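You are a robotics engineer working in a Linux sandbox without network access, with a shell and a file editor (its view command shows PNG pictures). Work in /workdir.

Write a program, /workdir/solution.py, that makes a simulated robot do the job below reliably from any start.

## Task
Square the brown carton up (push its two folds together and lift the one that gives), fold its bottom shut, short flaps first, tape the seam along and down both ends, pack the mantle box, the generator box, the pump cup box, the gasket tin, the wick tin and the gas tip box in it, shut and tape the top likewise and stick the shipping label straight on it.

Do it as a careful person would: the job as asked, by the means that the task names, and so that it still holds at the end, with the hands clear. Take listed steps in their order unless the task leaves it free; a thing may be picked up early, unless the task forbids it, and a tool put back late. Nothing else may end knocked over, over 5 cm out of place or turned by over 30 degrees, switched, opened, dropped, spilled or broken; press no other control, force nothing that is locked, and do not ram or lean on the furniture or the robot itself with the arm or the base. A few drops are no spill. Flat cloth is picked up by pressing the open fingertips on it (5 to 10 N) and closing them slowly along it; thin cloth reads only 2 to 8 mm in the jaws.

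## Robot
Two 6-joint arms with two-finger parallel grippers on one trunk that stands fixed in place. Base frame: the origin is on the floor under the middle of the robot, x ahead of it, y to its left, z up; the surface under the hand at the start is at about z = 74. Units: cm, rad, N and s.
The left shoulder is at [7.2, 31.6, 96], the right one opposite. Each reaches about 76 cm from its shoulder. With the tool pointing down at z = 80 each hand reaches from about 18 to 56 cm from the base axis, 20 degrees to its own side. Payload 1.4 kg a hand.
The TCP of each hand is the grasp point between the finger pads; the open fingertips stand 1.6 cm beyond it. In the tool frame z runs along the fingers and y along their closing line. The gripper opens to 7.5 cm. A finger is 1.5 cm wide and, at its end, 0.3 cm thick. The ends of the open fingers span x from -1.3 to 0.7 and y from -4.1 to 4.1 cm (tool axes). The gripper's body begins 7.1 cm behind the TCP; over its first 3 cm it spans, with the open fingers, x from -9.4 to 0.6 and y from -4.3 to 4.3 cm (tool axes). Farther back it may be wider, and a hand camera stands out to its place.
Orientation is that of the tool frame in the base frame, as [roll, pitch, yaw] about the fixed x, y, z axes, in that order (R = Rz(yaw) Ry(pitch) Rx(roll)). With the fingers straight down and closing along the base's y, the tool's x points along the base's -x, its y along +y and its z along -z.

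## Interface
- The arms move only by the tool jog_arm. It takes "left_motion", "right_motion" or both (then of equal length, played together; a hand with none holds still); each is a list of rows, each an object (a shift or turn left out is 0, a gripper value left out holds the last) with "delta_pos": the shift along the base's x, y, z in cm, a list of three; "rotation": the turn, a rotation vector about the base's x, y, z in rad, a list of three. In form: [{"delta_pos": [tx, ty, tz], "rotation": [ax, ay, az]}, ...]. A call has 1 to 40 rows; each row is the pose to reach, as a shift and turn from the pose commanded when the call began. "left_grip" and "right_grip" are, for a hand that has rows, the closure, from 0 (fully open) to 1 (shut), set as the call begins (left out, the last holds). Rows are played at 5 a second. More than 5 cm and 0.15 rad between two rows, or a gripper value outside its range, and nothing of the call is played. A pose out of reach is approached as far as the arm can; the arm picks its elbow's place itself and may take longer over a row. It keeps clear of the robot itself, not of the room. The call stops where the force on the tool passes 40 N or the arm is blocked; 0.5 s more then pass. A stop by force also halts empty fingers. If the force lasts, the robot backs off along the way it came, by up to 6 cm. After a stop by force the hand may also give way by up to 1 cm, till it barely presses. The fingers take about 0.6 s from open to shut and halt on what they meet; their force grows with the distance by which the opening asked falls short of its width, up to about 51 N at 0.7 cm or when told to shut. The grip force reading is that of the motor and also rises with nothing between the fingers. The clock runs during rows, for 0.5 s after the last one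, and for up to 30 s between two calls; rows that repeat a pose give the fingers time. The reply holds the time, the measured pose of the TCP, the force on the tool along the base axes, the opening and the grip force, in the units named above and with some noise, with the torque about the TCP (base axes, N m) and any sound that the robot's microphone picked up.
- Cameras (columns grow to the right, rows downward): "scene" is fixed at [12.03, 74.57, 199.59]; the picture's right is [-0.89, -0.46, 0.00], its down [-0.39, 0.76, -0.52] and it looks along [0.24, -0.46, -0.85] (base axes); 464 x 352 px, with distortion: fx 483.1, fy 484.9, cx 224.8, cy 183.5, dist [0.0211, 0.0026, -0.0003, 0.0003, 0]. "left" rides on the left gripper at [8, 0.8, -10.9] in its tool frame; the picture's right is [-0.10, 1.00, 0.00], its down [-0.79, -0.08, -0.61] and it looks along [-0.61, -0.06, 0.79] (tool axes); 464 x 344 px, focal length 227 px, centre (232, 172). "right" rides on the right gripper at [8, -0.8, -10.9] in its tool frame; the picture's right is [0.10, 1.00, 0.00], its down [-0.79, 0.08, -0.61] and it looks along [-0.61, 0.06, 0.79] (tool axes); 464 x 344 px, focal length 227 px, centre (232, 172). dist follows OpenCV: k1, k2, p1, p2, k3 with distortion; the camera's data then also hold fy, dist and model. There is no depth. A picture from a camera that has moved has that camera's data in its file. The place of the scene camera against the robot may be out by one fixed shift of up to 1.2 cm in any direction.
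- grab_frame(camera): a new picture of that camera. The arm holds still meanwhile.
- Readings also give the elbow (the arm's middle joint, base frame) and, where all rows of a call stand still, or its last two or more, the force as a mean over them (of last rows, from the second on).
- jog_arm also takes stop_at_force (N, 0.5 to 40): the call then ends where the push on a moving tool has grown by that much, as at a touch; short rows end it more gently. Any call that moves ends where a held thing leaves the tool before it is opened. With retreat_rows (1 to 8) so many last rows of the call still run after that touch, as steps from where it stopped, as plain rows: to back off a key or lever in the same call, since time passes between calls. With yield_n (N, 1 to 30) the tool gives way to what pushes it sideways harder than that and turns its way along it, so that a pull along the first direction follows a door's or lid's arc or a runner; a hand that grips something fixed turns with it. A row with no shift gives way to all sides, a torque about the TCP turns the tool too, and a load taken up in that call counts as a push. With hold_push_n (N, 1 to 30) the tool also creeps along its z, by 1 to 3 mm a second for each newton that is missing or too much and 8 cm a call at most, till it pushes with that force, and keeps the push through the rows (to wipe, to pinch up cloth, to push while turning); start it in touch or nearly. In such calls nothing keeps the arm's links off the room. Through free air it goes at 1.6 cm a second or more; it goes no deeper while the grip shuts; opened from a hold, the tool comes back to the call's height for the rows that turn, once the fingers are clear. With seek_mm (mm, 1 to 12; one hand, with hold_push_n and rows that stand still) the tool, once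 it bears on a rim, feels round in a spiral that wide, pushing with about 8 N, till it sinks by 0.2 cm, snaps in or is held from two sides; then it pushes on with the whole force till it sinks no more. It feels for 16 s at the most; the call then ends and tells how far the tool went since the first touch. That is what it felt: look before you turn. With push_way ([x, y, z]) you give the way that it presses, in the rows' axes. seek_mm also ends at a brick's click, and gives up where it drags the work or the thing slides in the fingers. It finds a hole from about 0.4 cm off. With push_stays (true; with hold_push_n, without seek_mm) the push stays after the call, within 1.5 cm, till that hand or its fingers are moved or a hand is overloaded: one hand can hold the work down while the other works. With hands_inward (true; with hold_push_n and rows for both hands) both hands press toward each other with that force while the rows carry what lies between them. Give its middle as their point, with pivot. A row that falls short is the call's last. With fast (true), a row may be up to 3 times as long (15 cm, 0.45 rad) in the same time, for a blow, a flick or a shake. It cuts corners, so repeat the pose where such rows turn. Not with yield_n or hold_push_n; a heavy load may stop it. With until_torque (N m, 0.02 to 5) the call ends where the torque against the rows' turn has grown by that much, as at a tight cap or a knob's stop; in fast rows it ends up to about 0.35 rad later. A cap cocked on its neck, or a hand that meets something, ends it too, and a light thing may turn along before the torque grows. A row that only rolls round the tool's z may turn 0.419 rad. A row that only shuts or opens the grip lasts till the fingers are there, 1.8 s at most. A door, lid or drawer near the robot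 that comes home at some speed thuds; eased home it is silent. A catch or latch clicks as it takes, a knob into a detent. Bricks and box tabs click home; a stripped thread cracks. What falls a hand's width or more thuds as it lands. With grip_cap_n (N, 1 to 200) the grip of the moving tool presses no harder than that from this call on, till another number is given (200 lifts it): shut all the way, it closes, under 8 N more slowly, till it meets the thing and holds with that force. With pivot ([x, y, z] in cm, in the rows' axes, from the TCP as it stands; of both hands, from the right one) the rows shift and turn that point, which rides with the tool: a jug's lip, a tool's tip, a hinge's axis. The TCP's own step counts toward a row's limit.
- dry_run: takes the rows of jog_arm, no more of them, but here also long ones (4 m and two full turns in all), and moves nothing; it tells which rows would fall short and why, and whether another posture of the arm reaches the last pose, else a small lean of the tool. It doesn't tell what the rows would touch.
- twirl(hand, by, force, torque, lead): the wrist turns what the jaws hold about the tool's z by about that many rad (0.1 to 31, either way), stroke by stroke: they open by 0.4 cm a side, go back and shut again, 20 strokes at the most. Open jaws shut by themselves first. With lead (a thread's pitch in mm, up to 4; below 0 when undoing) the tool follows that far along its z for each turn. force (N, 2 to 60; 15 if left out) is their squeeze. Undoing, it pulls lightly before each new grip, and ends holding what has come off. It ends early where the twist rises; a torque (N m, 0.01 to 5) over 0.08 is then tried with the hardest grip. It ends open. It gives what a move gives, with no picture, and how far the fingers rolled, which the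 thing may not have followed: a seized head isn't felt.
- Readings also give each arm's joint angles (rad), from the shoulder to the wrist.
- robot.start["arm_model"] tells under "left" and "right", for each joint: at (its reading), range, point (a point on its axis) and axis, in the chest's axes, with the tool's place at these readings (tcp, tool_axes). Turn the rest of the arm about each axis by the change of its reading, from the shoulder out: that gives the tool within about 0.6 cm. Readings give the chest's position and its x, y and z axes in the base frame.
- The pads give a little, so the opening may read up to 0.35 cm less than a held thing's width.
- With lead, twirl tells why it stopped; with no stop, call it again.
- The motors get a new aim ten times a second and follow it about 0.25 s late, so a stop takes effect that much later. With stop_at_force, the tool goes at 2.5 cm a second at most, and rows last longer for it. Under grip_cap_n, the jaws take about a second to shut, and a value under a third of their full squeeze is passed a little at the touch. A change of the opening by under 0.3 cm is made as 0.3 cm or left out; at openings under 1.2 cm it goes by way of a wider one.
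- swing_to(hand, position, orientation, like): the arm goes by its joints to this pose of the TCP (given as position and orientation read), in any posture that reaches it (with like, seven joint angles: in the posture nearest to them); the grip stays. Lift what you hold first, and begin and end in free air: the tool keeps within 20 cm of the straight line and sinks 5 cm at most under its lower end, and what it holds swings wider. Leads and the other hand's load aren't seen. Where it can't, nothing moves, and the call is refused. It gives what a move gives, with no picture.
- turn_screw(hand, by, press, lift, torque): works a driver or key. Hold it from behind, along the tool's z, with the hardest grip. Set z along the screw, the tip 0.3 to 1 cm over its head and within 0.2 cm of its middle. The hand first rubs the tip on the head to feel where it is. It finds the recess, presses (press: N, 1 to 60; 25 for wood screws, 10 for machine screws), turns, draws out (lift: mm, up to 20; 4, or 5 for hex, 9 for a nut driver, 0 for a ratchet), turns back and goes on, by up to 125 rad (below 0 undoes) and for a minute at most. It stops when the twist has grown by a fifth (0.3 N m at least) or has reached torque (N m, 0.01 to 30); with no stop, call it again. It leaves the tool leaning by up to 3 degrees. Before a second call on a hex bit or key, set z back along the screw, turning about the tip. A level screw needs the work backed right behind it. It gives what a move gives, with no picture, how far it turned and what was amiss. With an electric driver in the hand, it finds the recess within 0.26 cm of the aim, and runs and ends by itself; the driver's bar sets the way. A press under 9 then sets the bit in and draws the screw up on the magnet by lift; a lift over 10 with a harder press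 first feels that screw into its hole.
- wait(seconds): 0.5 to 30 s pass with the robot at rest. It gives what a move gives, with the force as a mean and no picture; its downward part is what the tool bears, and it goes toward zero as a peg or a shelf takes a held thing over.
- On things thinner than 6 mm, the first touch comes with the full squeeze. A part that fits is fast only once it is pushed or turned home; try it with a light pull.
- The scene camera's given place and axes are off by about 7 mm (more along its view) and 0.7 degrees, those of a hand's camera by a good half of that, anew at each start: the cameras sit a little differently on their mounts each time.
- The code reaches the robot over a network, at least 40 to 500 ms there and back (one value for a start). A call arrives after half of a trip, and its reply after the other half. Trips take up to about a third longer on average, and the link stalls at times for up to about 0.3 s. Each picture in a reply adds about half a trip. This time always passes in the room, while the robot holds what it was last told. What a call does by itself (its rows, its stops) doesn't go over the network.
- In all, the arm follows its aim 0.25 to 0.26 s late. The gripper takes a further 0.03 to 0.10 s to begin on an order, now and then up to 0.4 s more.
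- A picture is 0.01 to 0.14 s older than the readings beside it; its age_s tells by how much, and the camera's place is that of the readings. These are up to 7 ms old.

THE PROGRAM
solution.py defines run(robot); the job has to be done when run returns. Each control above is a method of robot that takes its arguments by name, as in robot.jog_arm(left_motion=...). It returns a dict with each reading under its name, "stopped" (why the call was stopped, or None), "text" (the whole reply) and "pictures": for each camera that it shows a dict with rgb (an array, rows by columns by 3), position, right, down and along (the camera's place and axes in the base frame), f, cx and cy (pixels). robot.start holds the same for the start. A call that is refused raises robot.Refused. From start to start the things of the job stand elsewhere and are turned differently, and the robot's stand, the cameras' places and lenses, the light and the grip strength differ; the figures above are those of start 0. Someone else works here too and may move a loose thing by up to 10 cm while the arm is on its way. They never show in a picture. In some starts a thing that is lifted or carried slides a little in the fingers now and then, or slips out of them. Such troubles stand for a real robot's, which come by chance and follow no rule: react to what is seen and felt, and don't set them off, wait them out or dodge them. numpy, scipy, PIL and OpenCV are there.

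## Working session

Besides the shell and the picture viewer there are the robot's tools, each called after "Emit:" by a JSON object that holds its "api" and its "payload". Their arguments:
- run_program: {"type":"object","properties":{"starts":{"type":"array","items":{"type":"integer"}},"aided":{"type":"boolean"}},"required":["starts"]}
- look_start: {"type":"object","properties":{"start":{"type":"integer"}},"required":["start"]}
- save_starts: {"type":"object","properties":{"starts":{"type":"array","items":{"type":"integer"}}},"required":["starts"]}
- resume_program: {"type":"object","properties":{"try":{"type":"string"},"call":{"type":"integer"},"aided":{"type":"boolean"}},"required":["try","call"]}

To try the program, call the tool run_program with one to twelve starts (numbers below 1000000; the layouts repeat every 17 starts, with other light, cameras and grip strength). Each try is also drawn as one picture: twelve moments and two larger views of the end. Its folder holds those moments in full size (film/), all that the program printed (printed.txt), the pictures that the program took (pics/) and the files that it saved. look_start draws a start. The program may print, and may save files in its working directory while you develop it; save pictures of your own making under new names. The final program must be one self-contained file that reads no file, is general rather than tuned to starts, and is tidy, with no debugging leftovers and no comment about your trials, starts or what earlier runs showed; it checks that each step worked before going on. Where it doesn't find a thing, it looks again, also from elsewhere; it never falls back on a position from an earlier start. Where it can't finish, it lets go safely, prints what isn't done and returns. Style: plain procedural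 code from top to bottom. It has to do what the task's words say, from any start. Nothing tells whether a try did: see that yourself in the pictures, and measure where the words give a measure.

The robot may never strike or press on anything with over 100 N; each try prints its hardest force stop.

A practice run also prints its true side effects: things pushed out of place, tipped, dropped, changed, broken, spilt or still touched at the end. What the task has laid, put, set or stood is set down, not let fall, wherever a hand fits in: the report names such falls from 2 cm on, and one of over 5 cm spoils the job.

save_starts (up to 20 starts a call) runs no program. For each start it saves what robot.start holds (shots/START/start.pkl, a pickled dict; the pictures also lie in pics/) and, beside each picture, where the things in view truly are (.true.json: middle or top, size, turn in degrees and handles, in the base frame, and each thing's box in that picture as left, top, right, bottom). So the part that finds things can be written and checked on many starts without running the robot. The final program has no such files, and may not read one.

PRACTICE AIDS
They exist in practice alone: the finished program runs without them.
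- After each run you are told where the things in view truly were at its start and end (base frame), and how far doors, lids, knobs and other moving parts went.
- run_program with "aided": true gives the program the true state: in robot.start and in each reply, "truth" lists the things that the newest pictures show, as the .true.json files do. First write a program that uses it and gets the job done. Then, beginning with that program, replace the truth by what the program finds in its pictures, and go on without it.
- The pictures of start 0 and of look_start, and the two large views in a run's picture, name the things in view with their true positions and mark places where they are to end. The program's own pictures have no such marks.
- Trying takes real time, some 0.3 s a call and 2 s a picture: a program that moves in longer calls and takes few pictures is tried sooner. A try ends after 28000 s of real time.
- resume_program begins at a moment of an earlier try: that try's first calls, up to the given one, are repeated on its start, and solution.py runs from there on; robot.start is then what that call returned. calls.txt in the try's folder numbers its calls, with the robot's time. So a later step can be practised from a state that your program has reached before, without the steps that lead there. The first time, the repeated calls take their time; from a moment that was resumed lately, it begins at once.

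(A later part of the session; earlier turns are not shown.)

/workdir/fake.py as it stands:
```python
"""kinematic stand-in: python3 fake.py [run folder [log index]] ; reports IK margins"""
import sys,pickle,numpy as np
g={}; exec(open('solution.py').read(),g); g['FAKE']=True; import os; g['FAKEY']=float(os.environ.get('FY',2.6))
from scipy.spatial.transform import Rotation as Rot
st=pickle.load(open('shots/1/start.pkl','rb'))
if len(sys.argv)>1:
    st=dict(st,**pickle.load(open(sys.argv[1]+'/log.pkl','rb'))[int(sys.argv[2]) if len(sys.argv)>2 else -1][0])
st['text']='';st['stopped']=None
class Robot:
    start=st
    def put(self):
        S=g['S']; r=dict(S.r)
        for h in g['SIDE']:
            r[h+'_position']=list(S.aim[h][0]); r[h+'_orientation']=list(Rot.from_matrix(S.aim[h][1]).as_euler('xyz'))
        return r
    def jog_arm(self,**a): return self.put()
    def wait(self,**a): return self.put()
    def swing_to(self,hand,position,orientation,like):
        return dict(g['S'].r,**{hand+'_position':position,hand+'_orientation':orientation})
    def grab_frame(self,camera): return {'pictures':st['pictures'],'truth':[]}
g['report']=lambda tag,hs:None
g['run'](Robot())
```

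View /workdir/v/m.png

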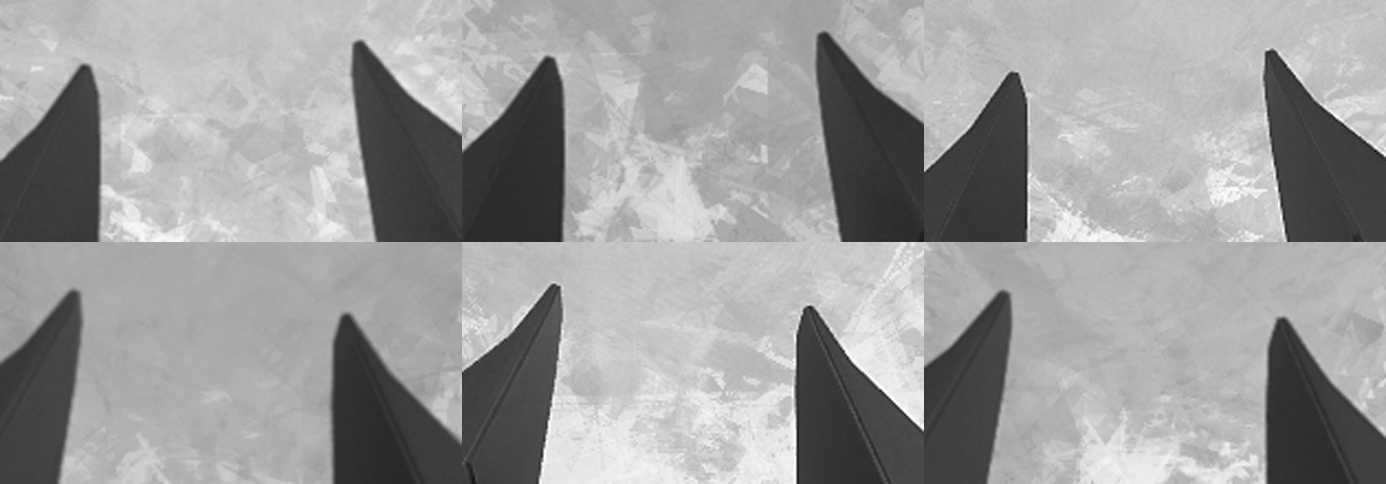

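```bash
cd /workdir; ls; wc -l lib0.py lib1.py lib2.py job.py c*.py mk.py
```

```text
__pycache__
an1.py
an10.py
an11.py
an12.py
an13.py
an14.py
an15.py
an16.py
an17.py
an18.py
an2.py
an3.py
an4.py
an5.py
an6.py
an7.py
an8.py
an9.py
c0.py
c1.py
c2.py
c3.py
c4.py
c5.py
dry2.pkl
e1.png
e1.py
e10.py
e11.py
e12.py
e13.py
e14.py
e15.py
e16.py
e17.py
e2.png
e2.py
e20.py
e3.py
e30.png
e4.py
e45.png
e5.py
e6.py
e60.png
e7.py
e8.py
e9.py
fake.py
h.png
h0.png
h1.png
j_cal.py
job.py
job_a.py
job_b.py
kin.py
lay.py
lg.py
lib0.py
lib1.py
lib2.py
mk.py
mk.sh
mont.py
pics
runs
shots
solution.py
start0
t0.png
t1.png
t2.png
t3.png
v
warp.py
   90 lib0.py
  137 lib1.py
   21 lib2.py
  359 job.py
   29 c0.py
   30 c1.py
   31 c2.py
   30 c3.py
   15 c4.py
    9 c5.py
   23 mk.py
  774 total
```

```bash
cd /workdir; cat lib0.py lib1.py lib2.py
```

```text
import math, pickle
import cv2
import numpy as np
from scipy.spatial.transform import Rotation as Rot
np.set_printoptions(precision=2, suppress=True, linewidth=160)
SIDE = {'left': 1.0, 'right': -1.0}
X, Y, Z = np.eye(3)
TABLE = 74.0
def vec(*a): return np.array(a, float)
def unit(v):
    v = np.asarray(v, float)
    return v / np.linalg.norm(v)
def turn(axis, deg): return Rot.from_rotvec(unit(axis) * math.radians(deg)).as_matrix()
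def tool(z, x):
    z = unit(z); x = np.asarray(x, float); x = unit(x - z * (x @ z))
    return np.array([x, np.cross(z, x), z]).T
R0 = np.array([[0, 0, 1.], [0, 1, 0], [-1, 0, 0]])
LO = np.array([-2.58, -1.536, 0.035, -1.536, 0.035, -2.06]); HI = np.array([3.02, 2.06, 3.054, 1.536, 3.107, 2.06])
L1, L2, B2 = 26.4, math.hypot(24.5, 6), math.atan2(6, 24.5)
def wrap(a): return (a + math.pi) % (2 * math.pi) - math.pi
def ik(h, p, R):
    """joint angles (six), margin to the nearest limit in rad, and points of the arm"""
    s = SIDE[h]
    w = p - 16.63 * R[:, 2] - 4.4 * R[:, 0]
    d = w - vec(6, 30 * s, 95.98)
    a1 = math.atan2(d[1], d[0])
    c1, s1 = math.cos(a1), math.sin(a1)
    M = np.array([[c1, s1, 0], [-s1, c1, 0], [0, 0, 1]]) @ R @ R0.T
    a5 = math.asin(max(-1, min(1, M[1, 0])))
    pit = math.atan2(-M[2, 0], M[0, 0])
    a6 = math.atan2(-M[1, 2], M[1, 1])
    r = math.hypot(d[0], d[1]) - 2 - 7.4 * math.cos(pit); z = d[2] + 7.4 * math.sin(pit)
    D = math.hypot(r, z)
    c = (D * D - L1 * L1 - L2 * L2) / (2 * L1 * L2)
    e = math.acos(max(-1, min(1, c)))
    a2 = math.atan2(r, z) - math.atan2(L2 * math.sin(e), L1 + L2 * math.cos(e))
    a3 = e - (math.pi / 2 - B2)
    a4 = wrap(pit - a2 - a3)
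    q = np.array([-s * a1, a2, a3 + math.pi / 2, a4, math.pi / 2 + s * a5, -s * a6])
    m = min((q - LO).min(), (HI - q).min(), (L1 + L2 - D) / 10)
    u = vec(c1, s1, 0); sh = vec(6, 30 * s, 95.98) + 2 * u
    return q, m, np.array([sh, sh + L1 * (u * math.sin(a2) + Z * math.cos(a2)), sh + r * u + z * Z, w])
def Rof(o): return Rot.from_euler('xyz', o).as_matrix()
def rv(A, B): return Rot.from_matrix(B @ A.T).as_rotvec()
def fk(h, q):
    """TCP, tool axes, and each joint's point and axis"""
    s = SIDE[h]
    steps = [(vec(6, 30 * s, 95.98), -s * Z, q[0]), (2 * X, Y, q[1]), (L1 * Z, Y, q[2] - math.pi / 2), (vec(24.5, 0, 6), Y, q[3]),
             (7.4 * X, s * Z, q[4] - math.pi / 2), (0 * X, -s * X, q[5])]
    p, R, pts, axs = np.zeros(3), np.eye(3), [], []
    for off, ax, a in steps:
        p = p + R @ off; pts.append(p); axs.append(R @ ax)
        R = R @ Rot.from_rotvec(ax * a).as_matrix()
    return p + R @ vec(16.63, 0, -4.4), R @ R0, np.array(pts), np.array(axs)
def jac(h, q):
    p, R, pts, axs = fk(h, q)
    return np.vstack([np.cross(axs, p - pts).T / 100, axs.T])
KP = np.array([80, 80, 80, 10, 10, 10.])
def loaded(h, p, R, F, T=(0, 0, 0)):
    q = ik(h, np.asarray(p, float), R)[0]
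    return fk(h, q + jac(h, q).T @ np.r_[F, T] / KP)[:2]
def outward(h, p): return unit((np.asarray(p, float) - vec(6, 30 * SIDE[h], 0)) * [1, 1, 0])
def lean(h, p, R, want=0.12):
    """R, leant away from the shoulder by as little as reaching p takes"""
    ax = np.cross(outward(h, p), Z)
    for a in range(0, 62, 2):
        A = turn(ax, a) @ R
        if ik(h, np.asarray(p, float), A)[1] > want: break
    return A
def project(cam, P):
    d = np.asarray(P, float) - cam['position']
    z = d @ cam['along']; x = d @ cam['right'] / z; y = d @ cam['down'] / z
    if 'dist' in cam:
        k1, k2, p1, p2, k3 = cam['dist']; r2 = x * x + y * y; k = 1 + r2 * (k1 + r2 * (k2 + r2 * k3))
        x, y = x * k + 2 * p1 * x * y + p2 * (r2 + 2 * x * x), y * k + p1 * (r2 + 2 * y * y) + 2 * p2 * x * y
    return np.stack([cam['cx'] + cam['f'] * x, cam['cy'] + cam.get('fy', cam['f']) * y], -1)
CAPS=np.array([[4.01,-6.49,-3.39,-8.55,5.74,-.46,.21],[-4.43,.57,-7.07,-2.34,.46,-16.74,.73],[3.52,1.25,-8.02,11.33,.02,-11.65,.6],[-6,-10.24,-11.95,-.4,7.65,-9.77,.85],[1.47,-1.59,7.25,-6.7,-4.31,-4.29,.54],[-10.36,-5.82,-10.33,-13.29,4.26,-13.87,.59]])
def apart(P):
    c=[]
    for h in SIDE:
        p,R=P[h][:2]; m=vec(1,SIDE[h],1); J=ik(h,p,R)[2]
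        c.append((np.r_[p+(CAPS[:,:3]*m)@R.T,J[:3]],np.r_[p+(CAPS[:,3:6]*m)@R.T,J[1:]],np.r_[CAPS[:,6],5.72,4.06,2.71]))
    (a,b,r),(c,d,q)=c; a=a[:,None];b=b[:,None]
    u=b-a;v=d-c;w=a-c; A=(u*u).sum(-1)+1e-9;B=(u*v).sum(-1);C=(v*v).sum(-1)+1e-9;D=(u*w).sum(-1);E=(v*w).sum(-1)
    s=np.clip((B*E-C*D)/(A*C-B*B+1e-9),0,1); t=np.clip((B*s+E)/C,0,1); s=np.clip((B*t-D)/A,0,1)
    M=np.linalg.norm(w+s[...,None]*u-t[...,None]*v,axis=-1)-r[:,None]-q
    return M.min(),np.unravel_index(M.argmin(),M.shape)
def body(p,R):
    P=np.array([p+R@vec(8,0,-10.9),p+R@vec(-4.4,0,-16.63)])
    return np.hypot(np.maximum(P[:,0]-21,0),np.maximum(P[:,2]-83,0)).min()-4.3
BAND = np.array([4.5, 13, 9, 5, 5, 7]) * 1e-3
class S: pass
FAKE = False; FAKEY = 2.6
def init(robot):
    S.robot = robot; S.r = robot.start; S.n = 0; S.truth = {}; S.log = []; S.W = {}
    S.cmd, S.aim, S.off, S.bias = {}, {}, {}, {}
    for h in SIDE: resync(h)
def resync(h):
    S.cmd[h] = pose(h); S.aim[h] = pose(h) + (np.zeros(3),); S.off[h] = np.zeros(6); S.bias[h] = np.zeros(6); S.W['carry_' + h] = 0
def pose(h): return np.array(S.r[h + '_position'], float), Rof(S.r[h + '_orientation'])
def force(h): return np.array(S.r[h + '_contact_force'], float)
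def fm(v, d=1): return '[' + ' '.join('%.*f' % (d, x) for x in v) + ']'
def extra(r):
    return ' | '.join(l[:170] for l in r['text'].split('\n') if not l.startswith(('clock', 'left_', 'right_', 'chest', 'stopped')) and 'joints allow' not in l and 'stops so far' not in l)
def report(tag, hs):
    S.log.append(({k: v for k, v in S.r.items() if k not in ('pictures', 'arm_model')}, dict(S.cmd), dict(S.aim)))
    pickle.dump(S.log, open('log.pkl', 'wb'))
    if tag in ('#', 'fix') and not S.r['stopped'] and not extra(S.r): return
    for h in hs:
        p, R = pose(h)
        print('%d %s %s p%s e%s a%s F%s w%.2f' % (S.n, tag, h[0], fm(p), fm(p - S.aim[h][0]), fm(np.degrees(rv(S.aim[h][1], R)), 0), fm(force(h), 0), S.r[h + '_gripper_width']), *([(S.r['stopped'] or '')[:110], extra(S.r)] if h == hs[-1] else []))
def wrench(h, R, F):
    W, com, tip = S.W.get('load_' + h, (0, np.zeros(3), np.zeros(3)))
    W = S.W.get('carry_' + h, 0)
    return np.r_[F + W * Z, (np.cross(R @ com, W * Z) + np.cross(R @ tip, F)) / 100]
def path(moves, step=2.6, ang=0.08, grip=None, tag='', hold=0, **kw):
    """moves: hand -> list of (p, R[, F]); equal lengths"""
    hs = list(moves); aims = {h: [] for h in hs}; cur = {h: S.aim[h] for h in hs}
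    for k in range(len(moves[hs[0]])):
        nxt = {h: (np.asarray(moves[h][k][0], float), moves[h][k][1], np.asarray(moves[h][k][2], float) if len(moves[h][k]) > 2 else np.zeros(3)) for h in hs}
        n = max(max(np.linalg.norm(nxt[h][0] - cur[h][0]) / step, np.linalg.norm(rv(cur[h][1], nxt[h][1])) / ang, np.linalg.norm(nxt[h][2] - cur[h][2]) / 1.8) for h in hs)
        n = max(1, math.ceil(n))
        for h in hs:
            (p0, A, F0), (p1, B, F1) = cur[h], nxt[h]; w = rv(A, B)
            aims[h] += [(p0 + (p1 - p0) * i / n, Rot.from_rotvec(w * i / n).as_matrix() @ A, F0 + (F1 - F0) * i / n) for i in range(1, n + 1)]
        cur = nxt
    for h in hs: aims[h] += [aims[h][-1]] * hold
    for i in range(0, len(aims[hs[0]]), 40):
        a = dict(kw); worst = (9,); tr={h:[] for h in hs}
        for h in hs:
            p0, A = S.cmd[h]; q0 = ik(h, *S.aim[h][:2])[0]; rows = []
            for p, R, F in aims[h][i:i + 40]:
                q, m, _ = ik(h, p, R)
                if FAKE: m = min(m, body(p,R)/10+.04)
                if FAKE and m < worst[0]: worst = (m, h, p, q)
                if m < -.03 and not FAKE: raise RuntimeError('IK %s %s %s %s' % (h, tag, fm(p), fm(q, 2)))
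                S.off[h] = np.clip(S.off[h] + 4 * (q - q0), -BAND, BAND); q0 = q
                W = S.W.get('carry_' + h, 0); S.W['carry_' + h] = W + np.clip(S.W.get('load_' + h, (0,))[0] - W, -.7, .7)
                c = fk(h, np.clip(q + S.off[h] + S.bias[h] + jac(h, q).T @ wrench(h, R, F) / KP, LO + .005, HI - .005))[:2]
                rows.append({'delta_pos': [float(v) for v in c[0] - p0], 'rotation': [float(v) for v in rv(A, c[1])]})
                S.cmd[h] = c; S.aim[h] = (p, R, F); tr[h].append(c)
            a[h + '_motion'] = rows
            if grip and h in grip: a[h + '_grip'] = grip[h]
        if FAKE and worst[0] < .08: print('MARGIN %.2f' % worst[0], worst[1], tag, S.n, fm(worst[2]), fm(worst[3], 2))
        if FAKE:
            d,k=min((apart({h:tr[h][k] if h in hs else S.cmd[h] for h in SIDE}),k) for k in range(len(rows)))
            if d[0]<2: print('CLOSE %.1f pair %d%d call %d row %d/%d'%(d[0],*d[1],S.n,k,len(rows)),*[fm((tr[h][k] if h in hs else S.cmd[h])[0]) for h in SIDE])
        S.r = S.robot.jog_arm(**a); S.n += 1
        report(tag, hs)
        if S.r['stopped'] or 'out of reach' in S.r['text']:
            for h in (SIDE if S.r['stopped'] else hs): resync(h)
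            if 'out of reach' in S.r['text']: raise RuntimeError('reach')
            return False
    return True
def go(h, p, R=None, F=(0, 0, 0), grip=None, **kw):
    return path({h: [(p, S.aim[h][1] if R is None else R, F)]}, grip=None if grip is None else {h: grip}, **kw)
def grip(h, g, hold=3, **kw): return go(h, *S.aim[h], grip=g, hold=hold, tag='grip', **kw)
def trim(h, tol=0.12, n=2):
    for i in range(n):
        p, R = pose(h)
        if np.linalg.norm(p - S.aim[h][0]) < tol: break
        e = ik(h, *S.aim[h][:2])[0] - ik(h, p, R)[0]
        q = ik(h, *S.cmd[h])[0] - ik(h, p, R)[0]
        new = np.where(np.abs(e) > .002, np.sign(e) * BAND, S.off[h])
        S.bias[h] += np.where(new * S.off[h] > 0, e, 0); S.off[h] = new
        go(h, *S.aim[h], tag='fix')
def swing(h, p, R):
    q, m, _ = ik(h, np.asarray(p, float), R)
    if m < 0: print('  IK! swing', q)
    S.r = S.robot.swing_to(hand=h, position=[float(v) for v in p], orientation=[float(v) for v in Rot.from_matrix(R).as_euler('xyz')], like=[float(v) for v in np.insert(q, 2, 0)]); S.n += 1
    resync(h); S.cmd[h] = (np.asarray(p, float), R); S.aim[h] = S.cmd[h] + (np.zeros(3),); report('swing', [h])
def snap(c):
    r = S.robot.grab_frame(camera=c); S.n += 1
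    S.truth = {o['name']: o for o in r.get('truth') or []}
    return r['pictures'][c]
def carton(all=False):
    t = S.truth
    s = ' '.join('%s=%.0f' % (''.join(w[0] for w in n.split()[2:]), o['now']) for n, o in t.items() if 'now' in o and 'carton' in n and 'back wall' not in n and (all or abs(o['now']) > 2.6) and 'right wall' not in n)
    for n in ['brown carton'] + ['red tape gun'] * ('load_right' in S.W):
        if n in t: s += ' | %s %s y%.0f t%.0f' % (n.split()[-1], fm(t[n]['centre']), t[n]['yaw'], t[n]['tilt'])
    print('   T', S.n, s)
def flat(cam='scene'):
    if FAKE: return vec(50 if FAKEY>-10 else 54,FAKEY+7.5,74),-Y,X
    snap(cam);carton()
    o=S.truth['brown carton inside']; c=np.array(o['top']);c[2]=74
    u=turn(Z,o['yaw'])@X; n=np.cross(Z,u)
    return c+4.45*n,u,n
def touch(h, p, R, down=1.0):
    """p: where the TCP should meet the surface; returns the height at which it does"""
    go(h, p - down * Z, R, step=.35, tag='#', hold=1)
    return pose(h)[0][2]
def back(cam='scene'):
    """frame of the back wall: origin at flat-coordinates (0,0) on its inner face, columns u,n,m"""
    if FAKE: return np.zeros(3),np.eye(3)
    snap(cam); carton()
    o=S.truth['brown carton back wall']; n=-unit(o['axis']); d=np.array(o['pivot'])-o['centre']; d-=n*(d@n)
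    u=turn(n,-.9)@unit(d); m=np.cross(u,n)
    return np.array(o['pivot'])-26*u, np.array([u,n,m]).T
def save(name, cam):
    c = snap(cam); cv2.imwrite(name + '.png', c['rgb'][:, :, ::-1]); return c
def look(h, at, frm, up):
    """tool pose that puts the camera of hand h at frm, looking at at; up: rough direction of the tool's x"""
    s = SIDE[h]; al = unit([-.61, -.06 * s, .79]); A = tool(al, X); B = tool(np.asarray(at, float) - frm, up); R = B @ A.T
    return np.asarray(frm, float) - R @ vec(8, .8 * s, -10.9), R
def gun():
    o = S.truth['red tape gun']; f = turn(Z, o['yaw']) @ X; t = np.cross(Z, f)
    return np.array(o['centre']) + 14.15 * f - 5.05 * t, f, t
def ongun(roller, f, t, sig=30, a=19.5):
    s = np.cross(f, t); g = math.radians(sig)
    return roller - a * f + 2.8 * t, tool(f * math.sin(g) - s * math.cos(g), -f * math.cos(g) - s * math.sin(g))
def gunpose(roller, d, lam):
    l = math.radians(lam)
    return roller, -Z * math.cos(l) - d * math.sin(l), -d * math.cos(l) + Z * math.sin(l)
def box(cam='scene',guess=None):
    """centre and axes u,n,m of the squared carton"""
    if FAKE: return guess or (vec(45,-5,86.7),np.array([X,-Z,Y]).T)
    snap(cam); carton()
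    o=S.truth['brown carton back wall']; n=-unit(o['axis']); d=np.array(o['pivot'])-o['centre']; d-=n*(d@n)
    u=turn(n,-.9)@unit(d); m=np.cross(u,n); t=math.radians(180-o['now'])
    return np.array(o['centre'])-7.5*(u*math.cos(t)+m*math.sin(t))-.18*m, np.array([u,n,m]).T
def margin(h,L): return min(ik(h,np.asarray(w[0],float),w[1])[1] for w in L)
def both(L,**kw):
    return path({h:[f(h) for f in L] for h in SIDE},**kw)
def effort(h):
    """force that the hand exerts, from the joints' deflection"""
    q=ik(h,*pose(h))[0]; R=pose(h)[1]; d=ik(h,*S.cmd[h])[0]-q; w0=wrench(h,R,0*X); d-=jac(h,q).T@w0/KP; d=d-np.clip(d,-BAND*.7,BAND*.7); J=jac(h,q).T@np.array([wrench(h,R,e)-w0 for e in np.eye(3)]).T
    return np.linalg.lstsq(J/(KP*BAND)[:,None],d/BAND,rcond=None)[0]
def see(cam='scene'):
    if not FAKE: snap(cam); carton()
def frame(guess):
    if FAKE: return guess
    see(); o=S.truth['brown carton']; f=-turn(Z,o['yaw'])@X; w=np.cross(Z,f)
    return np.array(o['centre'])-7.67*w,f,w
def moment(a,width): return .11*width*(a-max(0,.62*(a-10)))
def jointwise(h,*L,n=8):
    """waypoints through the poses L, evenly spaced in the joints"""
    qs=[ik(h,*w[:2])[0] for w in (S.aim[h],)+L]
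    return [fk(h,a+(b-a)*k/n)[:2] for a,b in zip(qs,qs[1:]) for k in range(1,n+1)]
LOC={'':(0,7.67,0),' back wall':(0,-7.67,0),' left wall':(11.15,0,0),' right wall':(-11.15,0,0),' front bottom flap':(0,3.85,5.1),' back bottom flap':(0,-3.85,5.1),' left bottom flap':(7.4,0,4.55),' right bottom flap':(-7.4,0,4.6),' inside':None}
def bx(guess=None):
    if FAKE: return guess
    snap('scene'); A=[(v,S.truth['brown carton'+k]['centre']) for k,v in LOC.items() if v and 'brown carton'+k in S.truth]
    if len(A)<3:
        if 'brown carton' in S.truth and S.truth['brown carton']['centre'][2]<80:
            o=S.truth['brown carton']; M=turn(Z,o['yaw']); print('   B1',o['centre'],o['yaw']); return np.array(o['centre'])-7.67*M[:,1],M
        print('   B ?',len(A)); return guess
    a,b=np.array(A,float).transpose(1,0,2); r=Rot.align_vectors(b-b.mean(0),a-a.mean(0))[0]; C=b.mean(0)-r.apply(a.mean(0))
    print('   B',S.n,len(A),fm(C),'rot',fm(np.degrees(r.as_rotvec()),0)); return C,r.as_matrix()
```

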